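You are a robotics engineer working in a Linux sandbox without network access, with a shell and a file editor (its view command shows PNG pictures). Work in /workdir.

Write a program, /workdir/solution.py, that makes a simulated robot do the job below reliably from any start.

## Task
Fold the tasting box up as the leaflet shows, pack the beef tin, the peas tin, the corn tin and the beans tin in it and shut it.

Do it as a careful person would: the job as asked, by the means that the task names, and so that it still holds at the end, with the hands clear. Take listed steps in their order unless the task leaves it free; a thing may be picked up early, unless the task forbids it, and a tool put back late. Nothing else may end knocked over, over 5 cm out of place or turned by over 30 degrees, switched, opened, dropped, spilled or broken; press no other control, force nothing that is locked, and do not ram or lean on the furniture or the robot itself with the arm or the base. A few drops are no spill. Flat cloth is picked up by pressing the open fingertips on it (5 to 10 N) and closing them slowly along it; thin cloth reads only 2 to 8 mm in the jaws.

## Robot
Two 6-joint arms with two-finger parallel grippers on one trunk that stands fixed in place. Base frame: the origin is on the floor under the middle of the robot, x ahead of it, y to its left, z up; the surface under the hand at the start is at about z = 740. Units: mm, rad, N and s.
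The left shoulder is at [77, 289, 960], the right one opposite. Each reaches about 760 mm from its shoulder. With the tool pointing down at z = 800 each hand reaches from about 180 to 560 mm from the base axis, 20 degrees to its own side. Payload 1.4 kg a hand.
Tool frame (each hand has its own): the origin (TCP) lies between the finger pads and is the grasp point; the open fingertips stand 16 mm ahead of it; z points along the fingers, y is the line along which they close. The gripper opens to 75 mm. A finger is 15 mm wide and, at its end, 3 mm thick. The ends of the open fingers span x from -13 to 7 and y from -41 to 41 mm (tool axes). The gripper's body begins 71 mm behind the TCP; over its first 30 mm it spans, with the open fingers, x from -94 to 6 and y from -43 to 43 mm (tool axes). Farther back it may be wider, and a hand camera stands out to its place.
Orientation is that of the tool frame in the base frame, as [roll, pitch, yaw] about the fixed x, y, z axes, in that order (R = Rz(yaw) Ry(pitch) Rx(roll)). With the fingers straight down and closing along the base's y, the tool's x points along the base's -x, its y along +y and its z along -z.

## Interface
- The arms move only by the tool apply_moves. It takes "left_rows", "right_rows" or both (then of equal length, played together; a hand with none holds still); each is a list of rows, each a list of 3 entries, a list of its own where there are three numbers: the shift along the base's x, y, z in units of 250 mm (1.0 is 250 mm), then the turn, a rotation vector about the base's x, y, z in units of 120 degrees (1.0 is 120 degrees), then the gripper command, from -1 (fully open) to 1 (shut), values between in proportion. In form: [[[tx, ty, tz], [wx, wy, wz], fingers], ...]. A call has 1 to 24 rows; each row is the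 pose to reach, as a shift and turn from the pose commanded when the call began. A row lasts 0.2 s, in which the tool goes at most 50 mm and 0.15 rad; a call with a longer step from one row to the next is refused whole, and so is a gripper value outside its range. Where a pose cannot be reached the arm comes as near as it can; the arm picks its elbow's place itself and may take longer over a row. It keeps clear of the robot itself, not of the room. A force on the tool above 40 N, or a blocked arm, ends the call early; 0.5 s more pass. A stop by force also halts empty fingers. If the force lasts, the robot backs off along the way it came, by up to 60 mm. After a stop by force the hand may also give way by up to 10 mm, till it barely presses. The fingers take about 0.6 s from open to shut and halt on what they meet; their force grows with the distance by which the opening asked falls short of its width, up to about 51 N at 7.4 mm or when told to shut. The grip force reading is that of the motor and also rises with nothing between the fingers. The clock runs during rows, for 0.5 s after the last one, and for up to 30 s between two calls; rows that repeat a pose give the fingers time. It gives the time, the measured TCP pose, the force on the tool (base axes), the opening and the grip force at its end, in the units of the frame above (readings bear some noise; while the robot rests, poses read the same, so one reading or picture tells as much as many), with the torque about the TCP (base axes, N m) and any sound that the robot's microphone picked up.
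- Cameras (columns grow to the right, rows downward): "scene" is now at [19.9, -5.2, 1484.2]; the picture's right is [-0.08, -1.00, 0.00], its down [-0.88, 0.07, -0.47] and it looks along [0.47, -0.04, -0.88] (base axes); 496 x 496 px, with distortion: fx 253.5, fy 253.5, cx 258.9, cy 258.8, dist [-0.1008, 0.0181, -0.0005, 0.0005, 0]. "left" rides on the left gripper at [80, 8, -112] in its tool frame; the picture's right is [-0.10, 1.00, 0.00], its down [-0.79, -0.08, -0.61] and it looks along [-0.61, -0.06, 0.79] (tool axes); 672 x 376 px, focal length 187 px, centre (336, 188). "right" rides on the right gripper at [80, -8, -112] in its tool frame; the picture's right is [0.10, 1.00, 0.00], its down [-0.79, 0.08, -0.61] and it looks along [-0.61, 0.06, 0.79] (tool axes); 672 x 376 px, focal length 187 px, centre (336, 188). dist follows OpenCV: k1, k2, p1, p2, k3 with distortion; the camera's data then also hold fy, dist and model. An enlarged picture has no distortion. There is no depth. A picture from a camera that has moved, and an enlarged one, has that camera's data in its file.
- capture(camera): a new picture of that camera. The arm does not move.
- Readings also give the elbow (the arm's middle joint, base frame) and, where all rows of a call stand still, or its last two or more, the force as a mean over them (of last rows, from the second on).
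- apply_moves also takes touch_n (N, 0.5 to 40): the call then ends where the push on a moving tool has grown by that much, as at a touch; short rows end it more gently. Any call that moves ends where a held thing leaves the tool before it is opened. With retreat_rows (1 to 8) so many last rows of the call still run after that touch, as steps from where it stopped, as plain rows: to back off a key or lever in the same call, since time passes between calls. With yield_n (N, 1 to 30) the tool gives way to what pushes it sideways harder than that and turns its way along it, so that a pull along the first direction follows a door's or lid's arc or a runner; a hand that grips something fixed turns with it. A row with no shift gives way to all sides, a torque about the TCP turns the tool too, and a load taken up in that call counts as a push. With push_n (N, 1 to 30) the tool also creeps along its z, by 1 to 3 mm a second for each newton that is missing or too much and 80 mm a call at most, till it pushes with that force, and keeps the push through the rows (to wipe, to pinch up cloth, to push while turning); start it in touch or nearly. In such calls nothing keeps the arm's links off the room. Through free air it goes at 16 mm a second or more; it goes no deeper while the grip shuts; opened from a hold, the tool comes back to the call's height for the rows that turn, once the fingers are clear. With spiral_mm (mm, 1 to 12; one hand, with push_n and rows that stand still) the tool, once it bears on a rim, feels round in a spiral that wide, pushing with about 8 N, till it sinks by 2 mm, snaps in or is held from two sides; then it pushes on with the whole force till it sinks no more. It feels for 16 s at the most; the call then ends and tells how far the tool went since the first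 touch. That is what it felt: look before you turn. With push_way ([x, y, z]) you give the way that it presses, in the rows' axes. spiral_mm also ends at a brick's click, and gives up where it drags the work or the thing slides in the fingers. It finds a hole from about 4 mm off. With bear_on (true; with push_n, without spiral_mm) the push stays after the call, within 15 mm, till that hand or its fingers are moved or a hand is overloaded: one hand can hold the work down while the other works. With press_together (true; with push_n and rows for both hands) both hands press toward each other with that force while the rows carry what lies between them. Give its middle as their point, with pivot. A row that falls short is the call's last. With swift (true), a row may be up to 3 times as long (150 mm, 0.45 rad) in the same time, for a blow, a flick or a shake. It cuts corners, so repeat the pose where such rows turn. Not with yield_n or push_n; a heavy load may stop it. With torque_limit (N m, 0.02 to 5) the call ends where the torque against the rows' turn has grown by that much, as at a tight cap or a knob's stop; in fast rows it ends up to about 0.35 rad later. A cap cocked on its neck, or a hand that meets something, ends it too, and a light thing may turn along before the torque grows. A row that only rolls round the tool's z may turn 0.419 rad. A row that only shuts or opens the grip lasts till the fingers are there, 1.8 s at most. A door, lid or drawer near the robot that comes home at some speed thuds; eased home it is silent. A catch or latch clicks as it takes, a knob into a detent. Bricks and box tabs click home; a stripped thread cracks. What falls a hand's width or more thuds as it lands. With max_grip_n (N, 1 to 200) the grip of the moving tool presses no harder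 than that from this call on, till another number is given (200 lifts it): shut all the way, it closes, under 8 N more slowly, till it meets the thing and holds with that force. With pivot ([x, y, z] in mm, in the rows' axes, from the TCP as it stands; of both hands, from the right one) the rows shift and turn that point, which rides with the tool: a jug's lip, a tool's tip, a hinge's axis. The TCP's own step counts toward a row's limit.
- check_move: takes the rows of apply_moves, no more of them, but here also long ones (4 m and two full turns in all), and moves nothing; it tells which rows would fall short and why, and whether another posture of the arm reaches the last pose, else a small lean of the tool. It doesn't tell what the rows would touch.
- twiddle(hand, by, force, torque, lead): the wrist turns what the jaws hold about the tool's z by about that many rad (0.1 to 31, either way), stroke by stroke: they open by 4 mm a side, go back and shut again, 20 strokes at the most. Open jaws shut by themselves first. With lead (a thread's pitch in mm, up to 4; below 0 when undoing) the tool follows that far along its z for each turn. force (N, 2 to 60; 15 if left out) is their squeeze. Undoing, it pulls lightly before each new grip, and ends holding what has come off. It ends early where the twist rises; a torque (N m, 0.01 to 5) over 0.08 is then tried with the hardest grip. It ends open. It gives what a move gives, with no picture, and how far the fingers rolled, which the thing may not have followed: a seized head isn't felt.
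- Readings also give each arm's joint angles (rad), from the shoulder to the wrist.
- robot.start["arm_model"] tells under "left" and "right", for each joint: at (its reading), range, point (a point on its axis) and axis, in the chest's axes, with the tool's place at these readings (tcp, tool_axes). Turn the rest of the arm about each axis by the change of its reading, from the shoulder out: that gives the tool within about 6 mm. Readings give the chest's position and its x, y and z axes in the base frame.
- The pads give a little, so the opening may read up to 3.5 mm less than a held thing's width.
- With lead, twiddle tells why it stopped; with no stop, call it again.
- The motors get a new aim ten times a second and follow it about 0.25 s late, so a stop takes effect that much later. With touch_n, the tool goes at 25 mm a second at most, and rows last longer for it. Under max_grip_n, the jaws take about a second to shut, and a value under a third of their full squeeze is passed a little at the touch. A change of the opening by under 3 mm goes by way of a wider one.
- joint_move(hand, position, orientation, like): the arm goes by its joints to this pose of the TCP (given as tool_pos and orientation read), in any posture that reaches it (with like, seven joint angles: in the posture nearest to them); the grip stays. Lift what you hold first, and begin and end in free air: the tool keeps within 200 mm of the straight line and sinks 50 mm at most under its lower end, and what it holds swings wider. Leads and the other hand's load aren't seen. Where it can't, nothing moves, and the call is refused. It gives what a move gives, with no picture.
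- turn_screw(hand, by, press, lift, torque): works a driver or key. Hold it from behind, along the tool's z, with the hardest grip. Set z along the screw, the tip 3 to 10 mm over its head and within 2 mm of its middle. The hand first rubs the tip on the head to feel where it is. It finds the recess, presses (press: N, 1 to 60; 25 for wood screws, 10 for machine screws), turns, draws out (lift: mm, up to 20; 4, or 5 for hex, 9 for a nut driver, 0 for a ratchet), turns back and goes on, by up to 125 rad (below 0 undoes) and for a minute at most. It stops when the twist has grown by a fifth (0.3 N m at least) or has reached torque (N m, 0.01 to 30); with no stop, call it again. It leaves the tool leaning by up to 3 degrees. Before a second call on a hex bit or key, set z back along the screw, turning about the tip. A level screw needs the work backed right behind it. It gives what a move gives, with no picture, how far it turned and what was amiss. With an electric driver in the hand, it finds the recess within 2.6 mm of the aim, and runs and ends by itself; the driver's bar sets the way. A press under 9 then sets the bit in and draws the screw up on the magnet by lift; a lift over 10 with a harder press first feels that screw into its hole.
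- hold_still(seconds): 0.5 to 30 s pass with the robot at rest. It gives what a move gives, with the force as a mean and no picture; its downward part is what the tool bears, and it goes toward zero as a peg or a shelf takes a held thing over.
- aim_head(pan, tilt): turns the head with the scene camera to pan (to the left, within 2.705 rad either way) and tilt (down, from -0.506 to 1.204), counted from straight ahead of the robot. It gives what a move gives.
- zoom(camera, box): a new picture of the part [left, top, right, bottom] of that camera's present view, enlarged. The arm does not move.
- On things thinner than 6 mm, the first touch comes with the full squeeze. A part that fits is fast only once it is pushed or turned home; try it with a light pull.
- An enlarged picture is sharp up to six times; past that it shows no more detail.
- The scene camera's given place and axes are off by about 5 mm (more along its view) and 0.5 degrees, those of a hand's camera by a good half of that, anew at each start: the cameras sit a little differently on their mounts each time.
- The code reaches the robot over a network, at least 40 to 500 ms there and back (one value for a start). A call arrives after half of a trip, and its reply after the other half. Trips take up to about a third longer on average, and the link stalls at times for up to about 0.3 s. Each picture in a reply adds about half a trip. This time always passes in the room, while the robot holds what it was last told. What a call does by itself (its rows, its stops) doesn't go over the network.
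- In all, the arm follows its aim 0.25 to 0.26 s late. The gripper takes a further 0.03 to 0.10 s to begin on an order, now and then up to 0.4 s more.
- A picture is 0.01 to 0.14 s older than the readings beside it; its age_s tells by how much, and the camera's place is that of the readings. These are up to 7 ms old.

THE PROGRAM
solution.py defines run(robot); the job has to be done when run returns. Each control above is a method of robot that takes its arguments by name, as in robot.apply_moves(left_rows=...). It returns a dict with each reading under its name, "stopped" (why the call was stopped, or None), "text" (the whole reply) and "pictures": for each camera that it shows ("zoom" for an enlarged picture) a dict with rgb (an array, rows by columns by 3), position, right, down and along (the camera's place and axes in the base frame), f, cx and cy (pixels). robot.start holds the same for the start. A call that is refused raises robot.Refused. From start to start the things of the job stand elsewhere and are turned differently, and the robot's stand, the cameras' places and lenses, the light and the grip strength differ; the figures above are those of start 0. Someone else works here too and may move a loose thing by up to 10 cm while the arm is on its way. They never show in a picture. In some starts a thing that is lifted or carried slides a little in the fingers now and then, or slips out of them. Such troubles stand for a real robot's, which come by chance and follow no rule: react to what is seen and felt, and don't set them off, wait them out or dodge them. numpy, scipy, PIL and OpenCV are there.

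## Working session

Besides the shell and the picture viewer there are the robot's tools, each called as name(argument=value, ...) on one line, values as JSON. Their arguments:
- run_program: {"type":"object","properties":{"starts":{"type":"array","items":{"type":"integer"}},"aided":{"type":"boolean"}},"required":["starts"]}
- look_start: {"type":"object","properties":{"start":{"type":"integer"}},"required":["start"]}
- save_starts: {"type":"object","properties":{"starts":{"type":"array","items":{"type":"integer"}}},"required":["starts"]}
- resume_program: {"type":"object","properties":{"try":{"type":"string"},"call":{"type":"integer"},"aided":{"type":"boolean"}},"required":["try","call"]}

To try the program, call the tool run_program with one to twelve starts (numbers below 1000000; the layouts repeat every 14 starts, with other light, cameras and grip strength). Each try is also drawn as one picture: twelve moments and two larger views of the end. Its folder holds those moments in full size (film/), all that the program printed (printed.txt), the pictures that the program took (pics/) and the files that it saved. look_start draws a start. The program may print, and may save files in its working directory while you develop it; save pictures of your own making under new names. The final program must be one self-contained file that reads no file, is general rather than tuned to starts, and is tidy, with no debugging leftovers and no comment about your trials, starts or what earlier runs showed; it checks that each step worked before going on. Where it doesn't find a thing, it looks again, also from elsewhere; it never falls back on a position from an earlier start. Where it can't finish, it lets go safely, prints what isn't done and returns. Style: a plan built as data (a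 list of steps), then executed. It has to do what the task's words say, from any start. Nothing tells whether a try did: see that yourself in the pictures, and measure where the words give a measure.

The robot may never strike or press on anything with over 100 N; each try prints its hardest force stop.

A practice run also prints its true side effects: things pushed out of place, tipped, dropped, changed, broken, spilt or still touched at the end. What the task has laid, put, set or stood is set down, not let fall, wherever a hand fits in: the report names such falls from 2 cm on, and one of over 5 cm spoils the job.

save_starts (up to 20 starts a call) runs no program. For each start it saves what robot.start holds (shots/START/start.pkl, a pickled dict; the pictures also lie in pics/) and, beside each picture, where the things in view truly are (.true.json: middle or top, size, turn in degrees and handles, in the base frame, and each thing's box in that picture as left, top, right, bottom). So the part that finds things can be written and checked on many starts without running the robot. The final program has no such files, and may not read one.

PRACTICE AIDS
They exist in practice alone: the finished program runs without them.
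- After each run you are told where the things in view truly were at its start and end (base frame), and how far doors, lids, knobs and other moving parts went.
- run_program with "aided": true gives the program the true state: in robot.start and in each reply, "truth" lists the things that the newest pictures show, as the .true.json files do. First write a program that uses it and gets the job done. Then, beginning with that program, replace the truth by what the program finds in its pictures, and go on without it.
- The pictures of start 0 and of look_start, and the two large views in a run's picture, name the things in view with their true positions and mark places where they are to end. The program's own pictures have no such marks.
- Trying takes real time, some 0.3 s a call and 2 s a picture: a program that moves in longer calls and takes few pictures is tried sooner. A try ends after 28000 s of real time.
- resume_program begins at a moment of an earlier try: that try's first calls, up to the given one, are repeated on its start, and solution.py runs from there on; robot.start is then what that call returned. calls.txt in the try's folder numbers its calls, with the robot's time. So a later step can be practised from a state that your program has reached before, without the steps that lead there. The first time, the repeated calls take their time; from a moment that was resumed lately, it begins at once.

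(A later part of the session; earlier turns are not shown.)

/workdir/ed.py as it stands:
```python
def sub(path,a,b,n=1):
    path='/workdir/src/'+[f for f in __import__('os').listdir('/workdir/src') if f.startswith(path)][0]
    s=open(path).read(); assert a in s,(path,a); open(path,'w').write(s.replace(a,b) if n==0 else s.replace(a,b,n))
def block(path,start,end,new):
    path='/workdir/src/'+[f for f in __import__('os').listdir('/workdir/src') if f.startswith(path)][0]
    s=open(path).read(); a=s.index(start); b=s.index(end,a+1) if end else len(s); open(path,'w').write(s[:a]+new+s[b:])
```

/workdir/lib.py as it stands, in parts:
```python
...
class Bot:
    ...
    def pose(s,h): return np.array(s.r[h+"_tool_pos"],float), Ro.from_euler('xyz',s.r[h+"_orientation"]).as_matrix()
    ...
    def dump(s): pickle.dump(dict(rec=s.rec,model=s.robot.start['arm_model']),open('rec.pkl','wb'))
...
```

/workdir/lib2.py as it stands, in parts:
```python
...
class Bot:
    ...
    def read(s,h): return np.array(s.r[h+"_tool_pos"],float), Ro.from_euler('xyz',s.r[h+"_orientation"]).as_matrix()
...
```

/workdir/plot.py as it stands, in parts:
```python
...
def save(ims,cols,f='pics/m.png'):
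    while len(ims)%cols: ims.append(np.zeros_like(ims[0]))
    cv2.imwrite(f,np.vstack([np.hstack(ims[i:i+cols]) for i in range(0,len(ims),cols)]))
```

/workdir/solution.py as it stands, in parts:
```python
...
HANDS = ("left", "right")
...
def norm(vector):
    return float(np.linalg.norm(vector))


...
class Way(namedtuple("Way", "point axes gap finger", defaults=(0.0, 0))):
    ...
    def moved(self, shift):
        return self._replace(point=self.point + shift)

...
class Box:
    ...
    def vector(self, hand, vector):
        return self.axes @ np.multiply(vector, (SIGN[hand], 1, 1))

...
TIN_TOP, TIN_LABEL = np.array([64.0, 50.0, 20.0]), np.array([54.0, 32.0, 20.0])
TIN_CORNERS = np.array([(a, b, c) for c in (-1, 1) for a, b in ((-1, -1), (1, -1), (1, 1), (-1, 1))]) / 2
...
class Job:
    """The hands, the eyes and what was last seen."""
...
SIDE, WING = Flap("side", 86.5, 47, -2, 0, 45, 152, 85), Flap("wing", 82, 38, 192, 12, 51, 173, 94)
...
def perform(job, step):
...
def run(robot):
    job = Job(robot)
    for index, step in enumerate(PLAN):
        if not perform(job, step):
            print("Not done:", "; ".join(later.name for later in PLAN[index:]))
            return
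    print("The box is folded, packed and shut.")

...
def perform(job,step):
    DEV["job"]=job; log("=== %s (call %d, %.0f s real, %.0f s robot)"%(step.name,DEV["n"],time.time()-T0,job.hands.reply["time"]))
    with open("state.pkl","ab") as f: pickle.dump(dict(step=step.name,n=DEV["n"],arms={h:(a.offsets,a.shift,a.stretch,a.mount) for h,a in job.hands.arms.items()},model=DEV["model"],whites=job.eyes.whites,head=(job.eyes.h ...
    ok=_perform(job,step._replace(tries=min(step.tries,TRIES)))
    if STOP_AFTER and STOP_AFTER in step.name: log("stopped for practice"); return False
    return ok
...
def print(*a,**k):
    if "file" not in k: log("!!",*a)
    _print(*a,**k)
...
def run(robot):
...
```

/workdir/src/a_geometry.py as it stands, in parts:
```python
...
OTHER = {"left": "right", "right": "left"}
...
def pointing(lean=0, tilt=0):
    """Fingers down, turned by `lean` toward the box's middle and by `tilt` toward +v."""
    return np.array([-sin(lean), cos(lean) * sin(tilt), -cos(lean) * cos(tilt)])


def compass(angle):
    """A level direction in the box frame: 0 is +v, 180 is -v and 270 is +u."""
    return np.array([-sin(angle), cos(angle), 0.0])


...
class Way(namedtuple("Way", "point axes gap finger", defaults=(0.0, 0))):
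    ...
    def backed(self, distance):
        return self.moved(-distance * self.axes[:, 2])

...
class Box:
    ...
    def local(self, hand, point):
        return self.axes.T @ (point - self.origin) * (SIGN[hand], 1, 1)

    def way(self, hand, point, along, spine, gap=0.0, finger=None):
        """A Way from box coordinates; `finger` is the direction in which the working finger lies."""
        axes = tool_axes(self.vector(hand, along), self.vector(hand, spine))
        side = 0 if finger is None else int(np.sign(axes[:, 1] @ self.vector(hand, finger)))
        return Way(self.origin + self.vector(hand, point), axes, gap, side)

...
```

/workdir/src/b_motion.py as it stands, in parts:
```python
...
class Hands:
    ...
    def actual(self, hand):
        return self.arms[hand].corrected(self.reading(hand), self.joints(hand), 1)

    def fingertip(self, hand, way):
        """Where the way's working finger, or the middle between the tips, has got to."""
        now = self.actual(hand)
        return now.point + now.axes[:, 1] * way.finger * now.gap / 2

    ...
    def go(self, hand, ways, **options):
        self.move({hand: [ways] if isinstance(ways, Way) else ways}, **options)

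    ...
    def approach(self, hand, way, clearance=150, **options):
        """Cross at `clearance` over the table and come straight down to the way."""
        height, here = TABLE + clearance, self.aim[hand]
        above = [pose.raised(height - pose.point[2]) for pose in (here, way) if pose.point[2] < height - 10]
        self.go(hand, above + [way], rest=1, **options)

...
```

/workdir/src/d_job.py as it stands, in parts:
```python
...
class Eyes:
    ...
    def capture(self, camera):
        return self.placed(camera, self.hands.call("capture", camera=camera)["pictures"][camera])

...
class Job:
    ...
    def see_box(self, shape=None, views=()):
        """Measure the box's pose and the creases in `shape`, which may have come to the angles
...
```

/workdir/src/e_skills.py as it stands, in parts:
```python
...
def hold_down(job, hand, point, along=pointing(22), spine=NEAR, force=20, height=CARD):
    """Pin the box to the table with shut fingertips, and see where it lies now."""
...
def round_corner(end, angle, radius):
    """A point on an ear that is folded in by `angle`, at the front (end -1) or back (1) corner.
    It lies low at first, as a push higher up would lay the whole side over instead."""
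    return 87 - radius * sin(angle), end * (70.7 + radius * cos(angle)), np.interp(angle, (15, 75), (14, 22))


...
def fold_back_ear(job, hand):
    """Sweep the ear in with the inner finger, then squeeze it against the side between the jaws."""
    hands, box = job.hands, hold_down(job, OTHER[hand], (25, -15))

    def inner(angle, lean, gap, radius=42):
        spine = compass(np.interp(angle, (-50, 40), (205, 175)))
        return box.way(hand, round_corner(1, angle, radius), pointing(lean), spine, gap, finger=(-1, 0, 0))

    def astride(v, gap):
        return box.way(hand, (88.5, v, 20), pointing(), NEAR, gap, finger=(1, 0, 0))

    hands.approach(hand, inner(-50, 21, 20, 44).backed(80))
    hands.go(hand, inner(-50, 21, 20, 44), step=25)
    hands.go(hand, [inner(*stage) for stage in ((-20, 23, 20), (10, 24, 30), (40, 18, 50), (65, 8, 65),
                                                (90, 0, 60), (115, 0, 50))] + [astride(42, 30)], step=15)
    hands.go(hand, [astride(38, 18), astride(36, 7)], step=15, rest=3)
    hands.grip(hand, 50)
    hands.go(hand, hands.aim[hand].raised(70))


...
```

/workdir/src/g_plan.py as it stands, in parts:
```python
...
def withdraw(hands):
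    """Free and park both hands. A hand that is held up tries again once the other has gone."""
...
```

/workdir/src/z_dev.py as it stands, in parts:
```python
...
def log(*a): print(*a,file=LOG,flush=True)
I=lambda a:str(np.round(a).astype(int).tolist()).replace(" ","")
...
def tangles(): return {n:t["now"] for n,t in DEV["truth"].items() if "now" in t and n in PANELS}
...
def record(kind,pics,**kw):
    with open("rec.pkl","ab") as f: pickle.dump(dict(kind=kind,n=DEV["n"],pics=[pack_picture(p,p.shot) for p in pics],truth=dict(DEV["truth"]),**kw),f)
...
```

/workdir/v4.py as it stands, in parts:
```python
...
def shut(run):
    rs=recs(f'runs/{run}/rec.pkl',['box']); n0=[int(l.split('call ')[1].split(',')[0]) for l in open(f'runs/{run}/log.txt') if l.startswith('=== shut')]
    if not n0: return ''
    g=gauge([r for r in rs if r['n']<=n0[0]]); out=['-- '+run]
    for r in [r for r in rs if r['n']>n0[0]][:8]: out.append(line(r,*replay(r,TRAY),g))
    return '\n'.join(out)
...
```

```bash
cd /workdir && grep "probe\|^   a" runs/084_start75/log.txt | cut -c1-110; cd runs/084_start75; python3 - <<'E'
from PIL import Image; import numpy as np
ims=[np.array(Image.open('ear%03d.png'%(a+100)))[:,672+130:672+580] for a in (0,20,30,40,52,65)]
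Image.fromarray(np.vstack([np.hstack(ims[:3]),np.hstack(ims[3:])])).save('/workdir/pics/m.png')
E
```

```text
[283] probe:1897 l p[-160,100,88] e[-2,-3,3] F[-1,-2,1] o20 |
[284] probe:1898 l p[-131,100,14] e[-2,-3,3] F[0,1,2] o20 |
[285] probe:1902 l p[-114,115,10] e[-4,3,0] F[-1,-1,1] o20 | LBE=-8
   a -20 tip [105,113,14] lean 22 LS 78.8 LBE -7.6 LFE 67.1 BW 0.1
[289] probe:1902 l p[-104,117,13] e[-5,3,5] F[-4,-6,8] o27 | LBE=5
   a 0 tip [92,115,19] lean 23 LS 79.4 LBE 6.1 LFE 67.1 BW 0.1
[293] probe:1902 l p[-98,119,15] e[-4,6,7] F[-2,2,13] o30 | LBE=15 box[378,-6,-2]
   a 10 tip [84,117,21] lean 23 LS 79.4 LBE 14.8 LFE 67.1 BW 0.1
[297] probe:1902 l p[-92,121,14] e[-2,11,7] F[-3,-5,10] o36 | LS=83 LBE=23
   a 20 tip [75,120,21] lean 22 LS 83.1 LBE 22.8 LFE 67.1 BW 0.1
[301] probe:1902 l p[-87,122,14] e[-1,16,5] F[-2,1,8] o43 | LS=86 LBE=27
   a 30 tip [67,122,22] lean 20 LS 86.4 LBE 27.3 LFE 67.1 BW 0.1
[305] probe:1902 l p[-82,115,13] e[2,14,3] F[1,4,5] o50 | LS=84 LBE=4
   a 40 tip [58,116,21] lean 19 LS 84.4 LBE 3.7 LFE 67.1 BW 0.1
[309] probe:1902 l p[-81,95,13] e[1,1,0] F[1,2,0] o57 |
   a 52 tip [53,98,20] lean 14 LS 84.4 LBE 3.7 LFE 67.1 BW 0.1
[313] probe:1902 l p[-81,85,13] e[0,-1,-3] F[0,-1,-2] o64 |
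   a 65 tip [49,87,18] lean 8 LS 84.4 LBE 3.6 LFE 67.1 BW 0.1
[317] probe:1902 l p[-76,77,18] e[1,0,-2] F[0,-1,-1] o63 |
   a 78 tip [44,79,20] lean 4 LS 84.4 LBE 3.6 LFE 67.1 BW 0.1
[321] probe:1902 l p[-72,69,19] e[3,1,-3] F[2,4,-2] o60 |
   a 90 tip [42,71,20] lean 1 LS 84.4 LBE 3.6 LFE 67.1 BW 0.1
[325] probe:1902 l p[-75,47,20] e[-1,-4,-2] F[2,5,-2] o50 |
   a 115 tip [50,49,20] lean -0 LS 84.4 LBE 3.6 LFE 67.1 BW 0.1
```

View /workdir/pics/m.png

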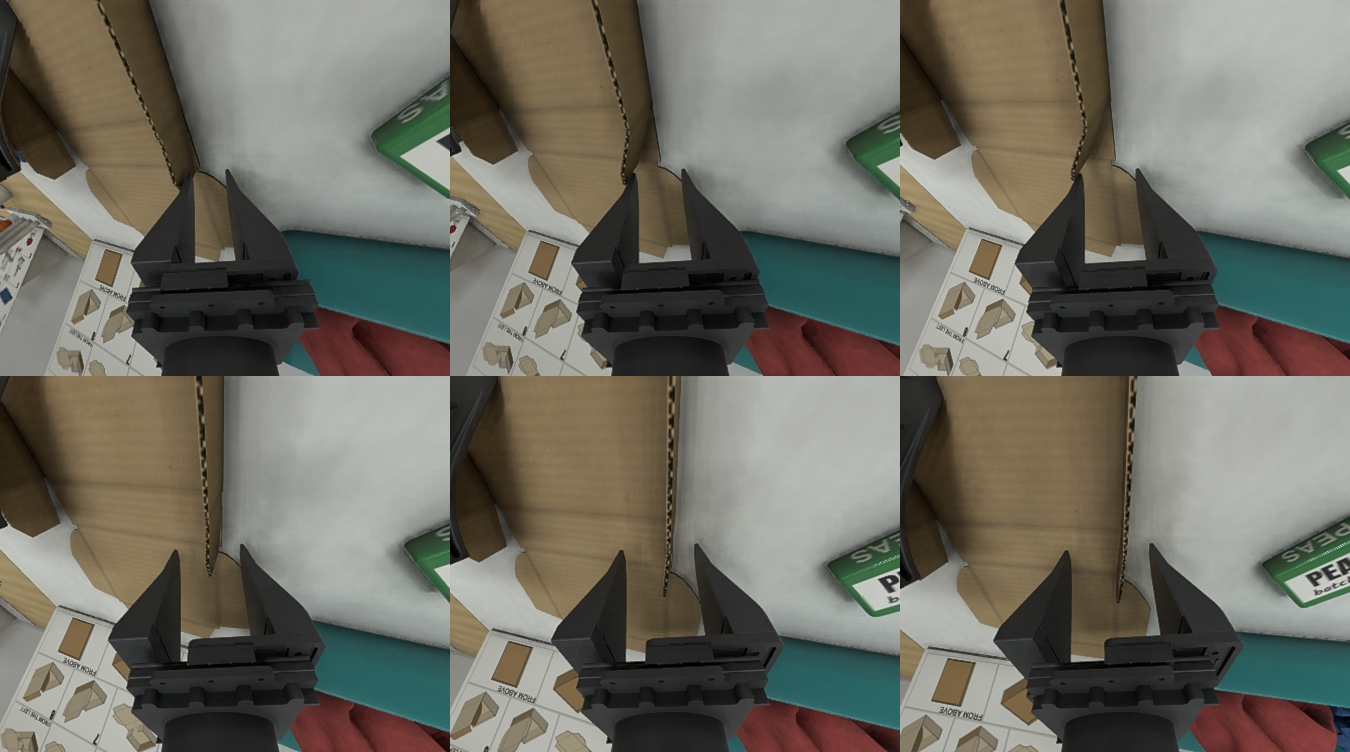

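```bash
cd /workdir && cat > x10.py <<'E'

def probe(job, hand):
    hands, box = job.hands, hold_down(job, OTHER[hand], (25, -15))
    def inner(angle, lean, gap, radius=42):
        spine = compass(np.interp(angle, (-50, 40), (205, 175)))
        tilt = np.interp(angle,(10,40,65),(16,6,0)) if hand=="left" else 0
        return box.way(hand, round_corner(1, angle, radius), pointing(lean,tilt), spine, gap, finger=(-1, 0, 0))
    hands.approach(hand, inner(-50, 21, 20, 44).backed(80))
    hands.go(hand, inner(-50, 21, 20, 44), step=25)
    A=(-20,10,40,65,90,115)
    for a in (-20,0,10,20,30,40,52,65,78,90,115):
        w=inner(a,np.interp(a,A,(23,24,18,8,0,0)),np.interp(a,A,(20,30,50,65,60,50)))
        hands.go(hand,w,step=15)
        q=job.eyes.capture(hand); t=tangles()
        ax=box.axes.T@hands.actual(hand).axes[:,2]
        log("   a",a,"tip",I(box.local(hand,hands.fingertip(hand,w))),"lean %.0f"%np.degrees(np.arcsin(ax[0])),"S %.1f BE %.1f BW %.1f"%(t[hand+" side"],t[hand+" back ear"],t["back wall"]))
        if a in (0,65) and hand=="left": record("view",[q,job.eyes.overview])
def both(job,hand):
    probe(job,"left"); withdraw(job.hands); job.see_box({"left back ear":70,"left side":80}); probe(job,"right")
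PLAN=[s._replace(act=both) if "left back ear" in s.name else s for s in PLAN]
E
./mk.py TRIES=1 exp=x10.py resume="083_start75:left back ear" STOP_AFTER="'left back ear'"
```

```text
resume at call 264 fold in the left back ear
```

resume_program(try="083_start75", call=264, aided=true)

```text
start 75: the program ran to its end; ended at 588 s after 84 calls; force stops 0; side effects: none; picture: runs/085_start75/film.png
truly, at the start (base frame, mm): tasting box middle [408.0, -23.0, 741.0], turned -102.0 degrees; beef tin middle [224.0, 186.0, 750.0], turned -104.0 degrees; tasting box inside top [410.0, -23.0, 743.0], turned -102.0 degrees; peas tin middle [476.0, 233.0, 750.0], turned 138.0 degrees; corn tin middle [229.0, -258.0, 750.0], turned -36.0 degrees; beans tin middle [447.0, -228.0, 750.0], turned 74.0 degrees; tasting box right side middle [385.0, -131.0, 741.0], turned to 0.0 degrees (shut 90.0, open 0.0); tasting box right front ear middle [287.0, -110.0, 741.0], turned to -0.0 degrees (shut 90.0, open 0.0); tasting box right back ear middle [480.0, -151.0, 741.0], turned to 0.0 degrees (shut 90.0, open 0.0); tasting box left front ear middle [333.0, 106.0, 741.0], turned to -0.0 degrees (shut 90.0, open 0.0); tasting box front wall middle [312.0, -2.0, 741.0], turned to -0.0 degrees (shut 90.0, open 0.0); tasting box inner wall middle [260.0, 9.0, 741.0], turned to 0.0 degrees (shut 90.0, open 0.0); tasting box wall top middle [286.0, 3.0, 741.0], turned to -0.0 degrees (shut 90.0, open 0.0); tasting box back wall middle [504.0, -43.0, 741.0], turned to -0.0 degrees (shut 90.0, open 0.0); tasting box right lid wing middle [576.0, -161.0, 741.0], turned to 0.0 degrees (shut 90.0, open 0.0); tasting box left side middle [431.0, 85.0, 741.0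], turned to 0.0 degrees (shut 90.0, open 0.0)
truly, at the end (base frame, mm): tasting box middle [363.0, -13.0, 741.0], turned -89.0 degrees; beef tin middle [335.0, 236.0, 750.0], turned -80.0 degrees; tasting box inside top [365.0, -13.0, 743.0], turned -89.0 degrees; peas tin middle [476.0, 233.0, 750.0], turned 138.0 degrees; corn tin middle [341.0, -243.0, 750.0], turned -40.0 degrees; beans tin middle [447.0, -228.0, 750.0], turned 74.0 degrees; catch beaker middle [566.0, -540.0, 779.0], turned -90.0 degrees; cup bracket middle [509.0, -655.0, 744.0], turned -90.0 degrees; tasting box right side middle [365.0, -103.0, 765.0], turned to 80.7 degrees (shut 90.0, open 0.0); tasting box right front ear middle [283.0, -78.0, 769.0], turned to 67.9 degrees (shut 90.0, open 0.0); tasting box left side middle [361.0, 76.0, 765.0], turned to 84.2 degrees (shut 90.0, open 0.0); tasting box left front ear middle [279.0, 48.0, 768.0], turned to 66.9 degrees (shut 90.0, open 0.0); tasting box right back ear middle [447.0, -78.0, 768.0], turned to 62.7 degrees (shut 90.0, open 0.0)
truly, parts that move: tasting box right side turns from 90 (shut) to 0 (open) degrees: 0 at the start, 0 to 90 on the way, 80.7 at the end; tasting box right front ear turns from 90 (shut) to 0 (open) degrees: -0 at the start, -0 to 68.1 on the way, 67.9 at the end; tasting box right back ear turns from 90 (shut) to 0 (open) degrees: 0 at the start, -20.4 to 120.6 on the way, 62.7 at the end; tasting box left front ear turns from 90 (shut) to 0 (open) degrees: -0 at the start, -0 to 67.2 on the way, 66.9 at the end; tasting box front wall turns from 90 (shut) to 0 (open) degrees: -0 at the start, -0 to 0.3 on the way, 0.2 at the end; tasting box inner wall turns from 90 (shut) to 0 (open) degrees: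 0 at the start, 0 to 0 on the way, -0 at the end; tasting box wall top turns from 90 (shut) to 0 (open) degrees: -0 at the start, -0 to -0 on the way, -0 at the end; tasting box back wall turns from 90 (shut) to 0 (open) degrees: -0 at the start, -0.1 to 0.1 on the way, 0 at the end
```

```bash
cd /workdir && grep "probe\|^   a" runs/085_start75/log.txt | cut -c1-75 | sed 's/probe:[0-9]* //; s/ |.*//' | awk '/^   a/{print p $0; p=""; next} {if(p)print p; p=$0}'
```

```text
[283] l p[-161,80,86] e[-3,-2,2] F[-1,0,2] o20
[284] l p[-131,97,13] e[-1,-6,1] F[-2,-4,1] o20
[285] l p[-114,113,11] e[-4,0,1] F[-1,-3,1] o20   a -20 tip [105,110,15] lean 22 S 78.8 BE -7.1 BW 0.1
[287] l p[-102,115,9] e[-3,0,0] F[-1,0,0] o27   a 0 tip [90,113,14] lean 23 S 80.1 BE 5.5 BW 0.1
[289] l p[-98,113,8] e[-4,0,0] F[0,1,1] o30   a 10 tip [84,111,14] lean 23 S 82.3 BE 14.8 BW 0.1
[291] l p[-89,115,11] e[0,5,3] F[-1,0,0] o37   a 20 tip [72,114,18] lean 22 S 83.6 BE 28.0 BW 0.1
[293] l p[-86,112,11] e[0,5,2] F[-2,-3,0] o44   a 30 tip [66,112,18] lean 20 S 85.0 BE 36.4 BW 0.1
[295] l p[-83,108,12] e[1,8,2] F[-1,-3,1] o50   a 40 tip [59,110,20] lean 19 S 85.8 BE 45.6 BW 0.1
[297] l p[-78,101,15] e[3,7,3] F[-1,-4,2] o57   a 52 tip [51,103,23] lean 15 S 86.0 BE 57.8 BW 0.1
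[299] l p[-78,91,18] e[2,5,2] F[-2,-5,2] o65   a 65 tip [46,94,23] lean 9 S 86.2 BE 68.9 BW 0.1
[301] l p[-75,80,20] e[2,3,0] F[-2,-4,1] o62   a 78 tip [44,83,23] lean 5 S 86.8 BE 81.4 BW 0.1
[303] l p[-73,72,22] e[2,4,0] F[1,3,0] o60   a 90 tip [43,75,22] lean 1 S 87.7 BE 90.9 BW 0.1
[305] l p[-75,50,20] e[-1,-1,-2] F[2,5,-1] o50   a 115 tip [50,52,20] lean -0 S 85.5 BE 119.5 BW 0.1
[318] r p[159,102,87] e[1,-1,1] F[1,0,1] o20
[319] r p[132,101,13] e[2,-2,2] F[0,-1,2] o20
[320] r p[114,116,10] e[3,3,-1] F[1,-4,0] o20   a -20 tip [105,113,13] lean -22 S 85.8 BE -11.9 BW 0.1
[322] r p[102,116,8] e[3,2,-1] F[2,-4,0] o27   a 0 tip [90,114,13] lean -23 S 85.9 BE 3.1 BW 0.1
[324] r p[97,115,8] e[4,1,0] F[0,-2,1] o30   a 10 tip [84,113,14] lean -23 S 85.9 BE 11.2 BW 0.1
[326] r p[90,111,7] e[1,0,-1] F[0,5,1] o37   a 20 tip [73,110,14] lean -22 S 85.9 BE 28.0 BW 0.1
[328] r p[87,110,8] e[1,4,-1] F[0,7,1] o44   a 30 tip [67,110,16] lean -20 S 87.1 BE 35.7 BW 0.1
[330] r p[83,106,8] e[0,5,-2] F[-1,6,-1] o50   a 40 tip [59,107,16] lean -18 S 87.8 BE 45.6 BW 0.1
[332] r p[78,98,11] e[-4,3,-2] F[-1,3,-2] o58   a 52 tip [50,100,18] lean -15 S 86.9 BE 60.6 BW 0.1
[334] r p[78,88,13] e[-3,3,-3] F[-1,3,-2] o65   a 65 tip [46,91,19] lean -9 S 86.9 BE 72.9 BW 0.1
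[336] r p[76,78,18] e[0,1,-2] F[0,0,-1] o62   a 78 tip [45,80,20] lean -4 S 85.3 BE 85.3 BW 0.1
[338] r p[74,70,20] e[-1,2,-2] F[1,0,-1] o59   a 90 tip [44,72,20] lean -0 S 85.8 BE 94.8 BW 0.1
[340] r p[75,52,20] e[2,1,-2] F[-3,6,-1] o49   a 115 tip [50,54,20] lean 0 S 84.2 BE 120.6 BW 0.1
```

```bash
cd /workdir && python3 - <<'E'
from ed import *
sub('e','''    """Sweep the ear in with the inner finger, then squeeze it against the side between the jaws."""''',
'''    """Sweep the ear in with the inner finger, then squeeze it against the side between the jaws.
    The hand begins tilted back, so that it takes up little room behind the box."""''')
sub('e','''    def inner(angle, lean, gap, radius=42):
        spine = compass(np.interp(angle, (-50, 40), (205, 175)))
        return box.way(hand, round_corner(1, angle, radius), pointing(lean), spine, gap, finger=(-1, 0, 0))''',
'''    def inner(angle, lean, gap, radius=41):
        along = pointing(lean, np.interp(angle, (10, 40, 65), (16, 6, 0)))
        spine = compass(np.interp(angle, (-50, 40), (205, 175)))
        return box.way(hand, round_corner(1, angle, radius), along, spine, gap, finger=(-1, 0, 0))''')
E
grep "^!!\|^END" runs/083_start*/log.txt | cut -c6-260; grep -B7 -A10 "^!!" runs/083_start74/log.txt | grep -v "park:\|withdraw" | cut -c1-150;  grep -B7 -A16 "^!! pack" runs/083_start71/log.txt | grep -v "park:\|withdraw" | cut -c1-150
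```

```text
083_start70/log.txt:!! The box is folded, packed and shut.
083_start70/log.txt:END call 749, 2307 s real {'RS': 90, 'RBE': 90, 'RFE': 90, 'RW': 91, 'LFE': 90, 'IW': 93, 'WT': 86, 'FW': 89, 'LS': 90, 'LBE': 90, 'BW': 88, 'LW': 98, 'LID': 94, 'TK': 86}
083_start71/log.txt:!! fold up the right side: the beef tin has been moved
083_start71/log.txt:!! pack the beans tin: stopped in row 8 (right hand): the held thing left the tool; the commanded pose is now the measured one
083_start71/log.txt:!! The box is folded, packed and shut.
083_start71/log.txt:END call 832, 2407 s real {'RFE': 90, 'RS': 90, 'RBE': 89, 'LFE': 90, 'LS': 90, 'FW': 89, 'WT': 90, 'IW': 89, 'LBE': 90, 'LW': 96, 'BW': 88, 'LID': 95, 'TK': 85, 'RW': 92}
083_start72/log.txt:!! The box is folded, packed and shut.
083_start72/log.txt:END call 743, 1922 s real {'LFE': 90, 'LS': 89, 'LBE': 90, 'RFE': 90, 'FW': 89, 'WT': 88, 'IW': 91, 'BW': 88, 'LW': 99, 'RS': 89, 'RBE': 90, 'LID': 94, 'RW': 92, 'TK': 86}
083_start74/log.txt:!! fold up the right side: the finger has found nothing to press on
083_start74/log.txt:!! The box is folded, packed and shut.
083_start74/log.txt:END call 787, 2125 s real {'RS': 90, 'RBE': 89, 'RFE': 90, 'RW': 92, 'LFE': 90, 'IW': 89, 'WT': 90, 'FW': 89, 'LS': 90, 'LBE': 90, 'BW': 88, 'LW': 94, 'LID': 95, 'TK': 84}
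083_start75/log.txt:!! Not done: fold in the left back ear; fold in the right back ear; raise the front wall; roll the inner wall down into its slots; fold the lid's right wing; fold the lid's left wing; raise the back wall; fold the tuck flap; pack the b
083_start75/log.txt:END call 326, 918 s real {'RFE': 69, 'RS': 86, 'LFE': 67, 'RBE': -21, 'LS': 84, 'LBE': 16, 'FW': 0, 'WT': 0, 'IW': 0, 'BW': 0, 'LW': 1, 'LID': 0, 'TK': 0, 'RW': 1}
083_start76/log.txt:!! The box is folded, packed and shut.
083_start76/log.txt:END call 744, 2014 s real {'RFE': 90, 'LBE': 90, 'LS': 89, 'IW': 91, 'LW': 95, 'WT': 88, 'RS': 90, 'LFE': 90, 'BW': 87, 'LID': 94, 'FW': 89, 'RBE': 89, 'TK': 86, 'RW': 91}
083_start80/log.txt:!! The box is folded, packed and shut.
083_start80/log.txt:END call 762, 2060 s real {'LFE': 90, 'LS': 89, 'RFE': 90, 'LBE': 90, 'RS': 89, 'WT': 87, 'IW': 92, 'FW': 89, 'BW': 87, 'LW': 99, 'LID': 93, 'RBE': 90, 'TK': 86, 'RW': 91}
083_start82/log.txt:!! The box is folded, packed and shut.
083_start82/log.txt:END call 822, 2250 s real {'RBE': 90, 'RS': 90, 'RW': 92, 'LFE': 90, 'RFE': 90, 'IW': 90, 'BW': 88, 'WT': 89, 'LS': 90, 'LBE': 90, 'FW': 89, 'LW': 96, 'LID': 94, 'TK': 86}
[85] TIN peas left [505,190,33] d[-15.2,0.2,0.0,-1.0]
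[86] slide:956 l p[-227,-86,34] e[0,-1,2] F[0,-1,2] o0 | peas[555,250,0]
[87] slide:956 l p[-227,-84,31] e[0,0,1] F[1,-4,1] o0 | peas[567,272,0]
[88] slide:957 l p[-226,-85,22] e[1,-1,3] F[0,0,1] o0 |
[89] slide:958 l p[-226,-84,7] e[1,0,-13] F[0,-2,1] o0 |
[90] slide:958 l p[-226,-85,-4] e[0,-1,-10] F[1,-3,9] o0 |
[91] slide:958 l p[-226,-85,-3] e[0,0,0] F[2,-4,6] o0 |
!! fold up the right side: the finger has found nothing to press on
[92] free_hand:1682 l p[-227,-82,76] e[-2,5,-9] F[0,1,-1] o0 |
[95] SEE [443.3,-45.1,-35.0] d[-13.7,0.9,-0.0] mis0.5 RS=10/0 RFE=-3/-0 RBE=-6/0 5s
[96] TIN beef scene [279,148,108] d[-13.0,0.5,0.0,-0.5]
[96] TIN peas scene [554,271,38] d[-13.0,-0.8,0.0,-0.5]
[97] TIN corn scene [237,-251,31] d[-14.8,4.0,0.0,0.0]
[97] TIN beans scene [440,-272,82] d[-17.5,3.5,0.0,-1.0]
[98] move_tin_a:1034 l p[-323,-94,61] e[0,-3,1] F[1,1,2] o0 |
[99] TIN peas left [552,272,38] d[-15.5,0.5,0.0,-1.0]
[100] slide:956 l p[-322,-95,33] e[0,-1,1] F[1,-3,2] o0 |
--
[778] press_lid:1600 r p[1,-35,46] e[1,0,1] F[1,-1,3] o0 | LID=95 TK=84
[779] press_lid:1603 r p[0,-34,76] e[0,1,-3] F[1,0,-1] o0 |
[780] free_hand:1682 r p[4,-33,99] e[-2,2,-4] F[0,0,-2] o0 |
[783] side_view:857 r p[204,-12,60] e[4,-2,0] F[0,0,2] o0 |
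[787] SEE [340.2,-7.2,0.1] d[-11.8,0.8,-0.9] mis0.3 BW=91/88 LID=90/95 TK=70/84 LW=98/94 RW=98/92 9s
!! The box is folded, packed and shut.
spent {'apply_moves': 1640, 'joint_move': 62, 'aim_head': 2, 'capture': 67, 'zoom': 126} cpu 193
END call 787, 2125 s real {'RS': 90, 'RBE': 89, 'RFE': 90, 'RW': 92, 'LFE': 90, 'IW': 89, 'WT': 90, 'FW': 89, 'LS': 90, 'LBE': 90, 'BW': 88, 'LW': 94,
[730] pack_tin:1483 r p[255,9,67] e[0,1,3] F[1,0,2] o75 |
[731] TIN beans right [348,-257,107] d[-4.5,-2.0,0.0,0.0]
[732] pack_tin:1488 r p[252,6,34] e[-1,0,3] F[0,0,2] o75 |
[733] pack_tin:1488 r p[252,6,31] e[-1,0,2] F[1,0,2] o75 |
[734] pack_tin:1489 r p[252,3,8] e[-1,-2,2] F[1,-1,1] o75 |
[735] pack_tin:1490 r p[252,3,8] e[-1,-2,1] F[0,-3,1] o51 |
[736] pack_tin:1497 r p[236,3,38] e[77,27,0] F[-1,2,-2] o0 | STOP stopped in row 8 (right hand): the held thing left the tool; the commanded pose is n
!! pack the beans tin: stopped in row 8 (right hand): the held thing left the tool; the commanded pose is now the measured one
[737] free_hand:1682 r p[236,8,84] e[-1,5,-1] F[0,0,0] o0 |
[740] SEE [336.8,-4.8,1.2] d[-1.2,-4.8,0.2] mis0.4 LBE=93/83 RBE=92/84 RW=100/92 1s
[741] TIN beans scene [349,-262,112] d[-2.8,-4.5,0.0,0.0]
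[742] TIN beans scene [349,-261,112] d[-2.8,-4.2,0.0,0.0]
[743] pack_tin:1483 r p[257,6,65] e[0,-1,1] F[1,0,0] o75 |
[744] TIN beans right [347,-259,112] d[-5.2,-2.0,0.0,0.0]
[745] pack_tin:1488 r p[255,4,33] e[0,-1,2] F[1,0,1] o75 |
[746] pack_tin:1488 r p[255,4,31] e[0,-1,2] F[0,-2,1] o75 |
[747] pack_tin:1489 r p[254,4,8] e[0,-1,1] F[1,-1,2] o75 |
[748] pack_tin:1490 r p[254,5,8] e[-1,-1,1] F[1,-3,1] o51 |
[749] pack_tin:1497 r p[158,-27,37] e[-1,-2,-1] F[-1,3,-2] o51 | beans[317,-157,27]
[750] pack_tin:1497 r p[36,-28,74] e[-1,0,2] F[4,-3,0] o51 | beans[313,-33,63]
   seat [-1.2,0.0,1.8] pitch -1.5
[752] pack_tin:1505 r p[41,-29,68] e[3,-1,0] F[-2,2,-1] o51 | beans[311,-38,56]
[753] pack_tin:1505 r p[39,-28,68] e[2,-1,1] F[3,-2,0] o51 |
```

```bash
cd /workdir && python3 - <<'E'
from ed import *
block('g','def run(robot):',None,'''def run(robot):
    remaining = list(PLAN)
    try:
        job = Job(robot)
        while remaining and perform(job, remaining[0]):
            remaining.pop(0)
    except Hitch as hitch:
        print("while getting ready:", hitch)
    if remaining:
        print("Not done:", "; ".join(step.name for step in remaining))
    else:
        print("The box is folded, packed and shut.")
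''')
E
./mk.py final; python3 -m pyflakes solution.py 2>&1 | head; python3 - <<'E'
import ast,re,collections
s=open('/workdir/solution.py').read(); t=ast.parse(s)
names=set()
for n in ast.walk(t):
    if isinstance(n,(ast.FunctionDef,ast.ClassDef)): names.add(n.name)
    if isinstance(n,ast.Name) and isinstance(n.ctx,ast.Store): names.add(n.id)
    if isinstance(n,ast.Attribute) and isinstance(n.ctx,ast.Store): names.add(n.attr)
    if isinstance(n,ast.arg): names.add(n.arg)
print('used once:',[n for n in names if len(re.findall(r'\b'+n+r'\b',s))<2])
for f in ast.walk(t):
    if isinstance(f,ast.FunctionDef):
        st={n.id for n in ast.walk(f) if isinstance(n,ast.Name) and isinstance(n.ctx,ast.Store)}|{a.arg for a in f.args.args}
        ld={n.id for n in ast.walk(f) if isinstance(n,ast.Name) and isinstance(n.ctx,ast.Load)}
        if st-ld-{'_','self'}: print(f.name,st-ld-{'_'})
print(len(s.splitlines()),'lines, longest',max(map(len,s.splitlines())), [w for w in ('open(','truth','pickle','DEV','log(') if re.search(r'(?<![a-z.])'+re.escape(w),s)])
E
mkdir -p keep086 && cp src/*.py solution.py keep086/
```

```text
python3.13: No module named pyflakes
used once: ['__getitem__']
1757 lines, longest 127 []
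```

```bash
cd /workdir && awk 'length>120{print FILENAME": "FNR": "$0}' src/[a-g]_*.py
```

```text
src/c_vision.py: 252:         for part, corners in zip(parts, (TIN_CORNERS * TIN_TOP, TIN_CORNERS[4:] * TIN_TOP, TIN_CORNERS[4:] * TIN_LABEL)):
src/c_vision.py: 267:     paper = (np.linalg.norm(picture.colours, axis=2) < 0.25) & (picture.brightness > 0.8 * picture.brightness[rim].mean())
src/d_job.py: 134:         picture.paint(table, np.array([(x, y, TABLE) for x in (self.edge + 5, 650) for y in (self.box.pose[1] - 150, 560)]))
src/d_job.py: 142:         return max((fit_box(pictures, guess, dict.fromkeys(shape, 0.5)) for guess in guesses), key=lambda found: found[1])[0]
src/e_skills.py: 327:     for stage in ((9, 85, 18, 8, 75), (18, 77, 18, 14, 75), (28, 77, 18, 17, 75), (40, 77, 18, 17, 65), (55, 77, 18, 17, 55),
src/e_skills.py: 482:     hands.go(hand, [hands.aim[hand].moved(box.vector(hand, step)) for step in ((15, -12, 8), (25, -15, 45), (70, -5, 100))])
src/g_plan.py: 52:     *[fold_step("fold the lid's {} wing", fold_flap, hand, "wing", 94, 87, 120, tray_place, (), WING) for hand in HANDS[::-1]],
```

```bash
cd /workdir && python3 - <<'E'
from ed import *
sub('c','''zip(parts, (TIN_CORNERS * TIN_TOP, TIN_CORNERS[4:] * TIN_TOP, TIN_CORNERS[4:] * TIN_LABEL)):''','''zip(parts, (TIN_CORNERS * TIN_TOP, TIN_CORNERS[4:] * TIN_TOP,
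                                         TIN_CORNERS[4:] * TIN_LABEL)):''')
sub('c','''paper = (np.linalg.norm(picture.colours, axis=2) < 0.25) & (picture.brightness > 0.8 * picture.brightness[rim].mean())''','''paper = ((np.linalg.norm(picture.colours, axis=2) < 0.25)
             & (picture.brightness > 0.8 * picture.brightness[rim].mean()))''')
sub('d','''for x in (self.edge + 5, 650) for y in (self.box.pose[1] - 150, 560)]))''','''for x in (self.edge + 5, 650)
                                       for y in (self.box.pose[1] - 150, 560)]))''')
sub('d','''dict.fromkeys(shape, 0.5)) for guess in guesses), key=lambda found: found[1])[0]''','''dict.fromkeys(shape, 0.5)) for guess in guesses),
                   key=lambda found: found[1])[0]''')
sub('e','''(40, 77, 18, 17, 65), (55, 77, 18, 17, 55),
                  (70,''','''(40, 77, 18, 17, 65),
                  (55, 77, 18, 17, 55), (70,''')
sub('e','''moved(box.vector(hand, step)) for step in ((15, -12, 8),''','''moved(box.vector(hand, step))
                    for step in ((15, -12, 8),''')
sub('g','''tray_place, (), WING) for hand in HANDS[::-1]],''','''tray_place, (), WING)
      for hand in HANDS[::-1]],''')
E
./mk.py final; python3 -c "
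import ast; print(ast.dump(ast.parse(open('solution.py').read()))==ast.dump(ast.parse(open('keep086/solution.py').read())))"; cp src/*.py solution.py keep086/; md5sum solution.py
```

```text
True
e0df46c7408a952605ad783ebcd63e17  solution.py
```

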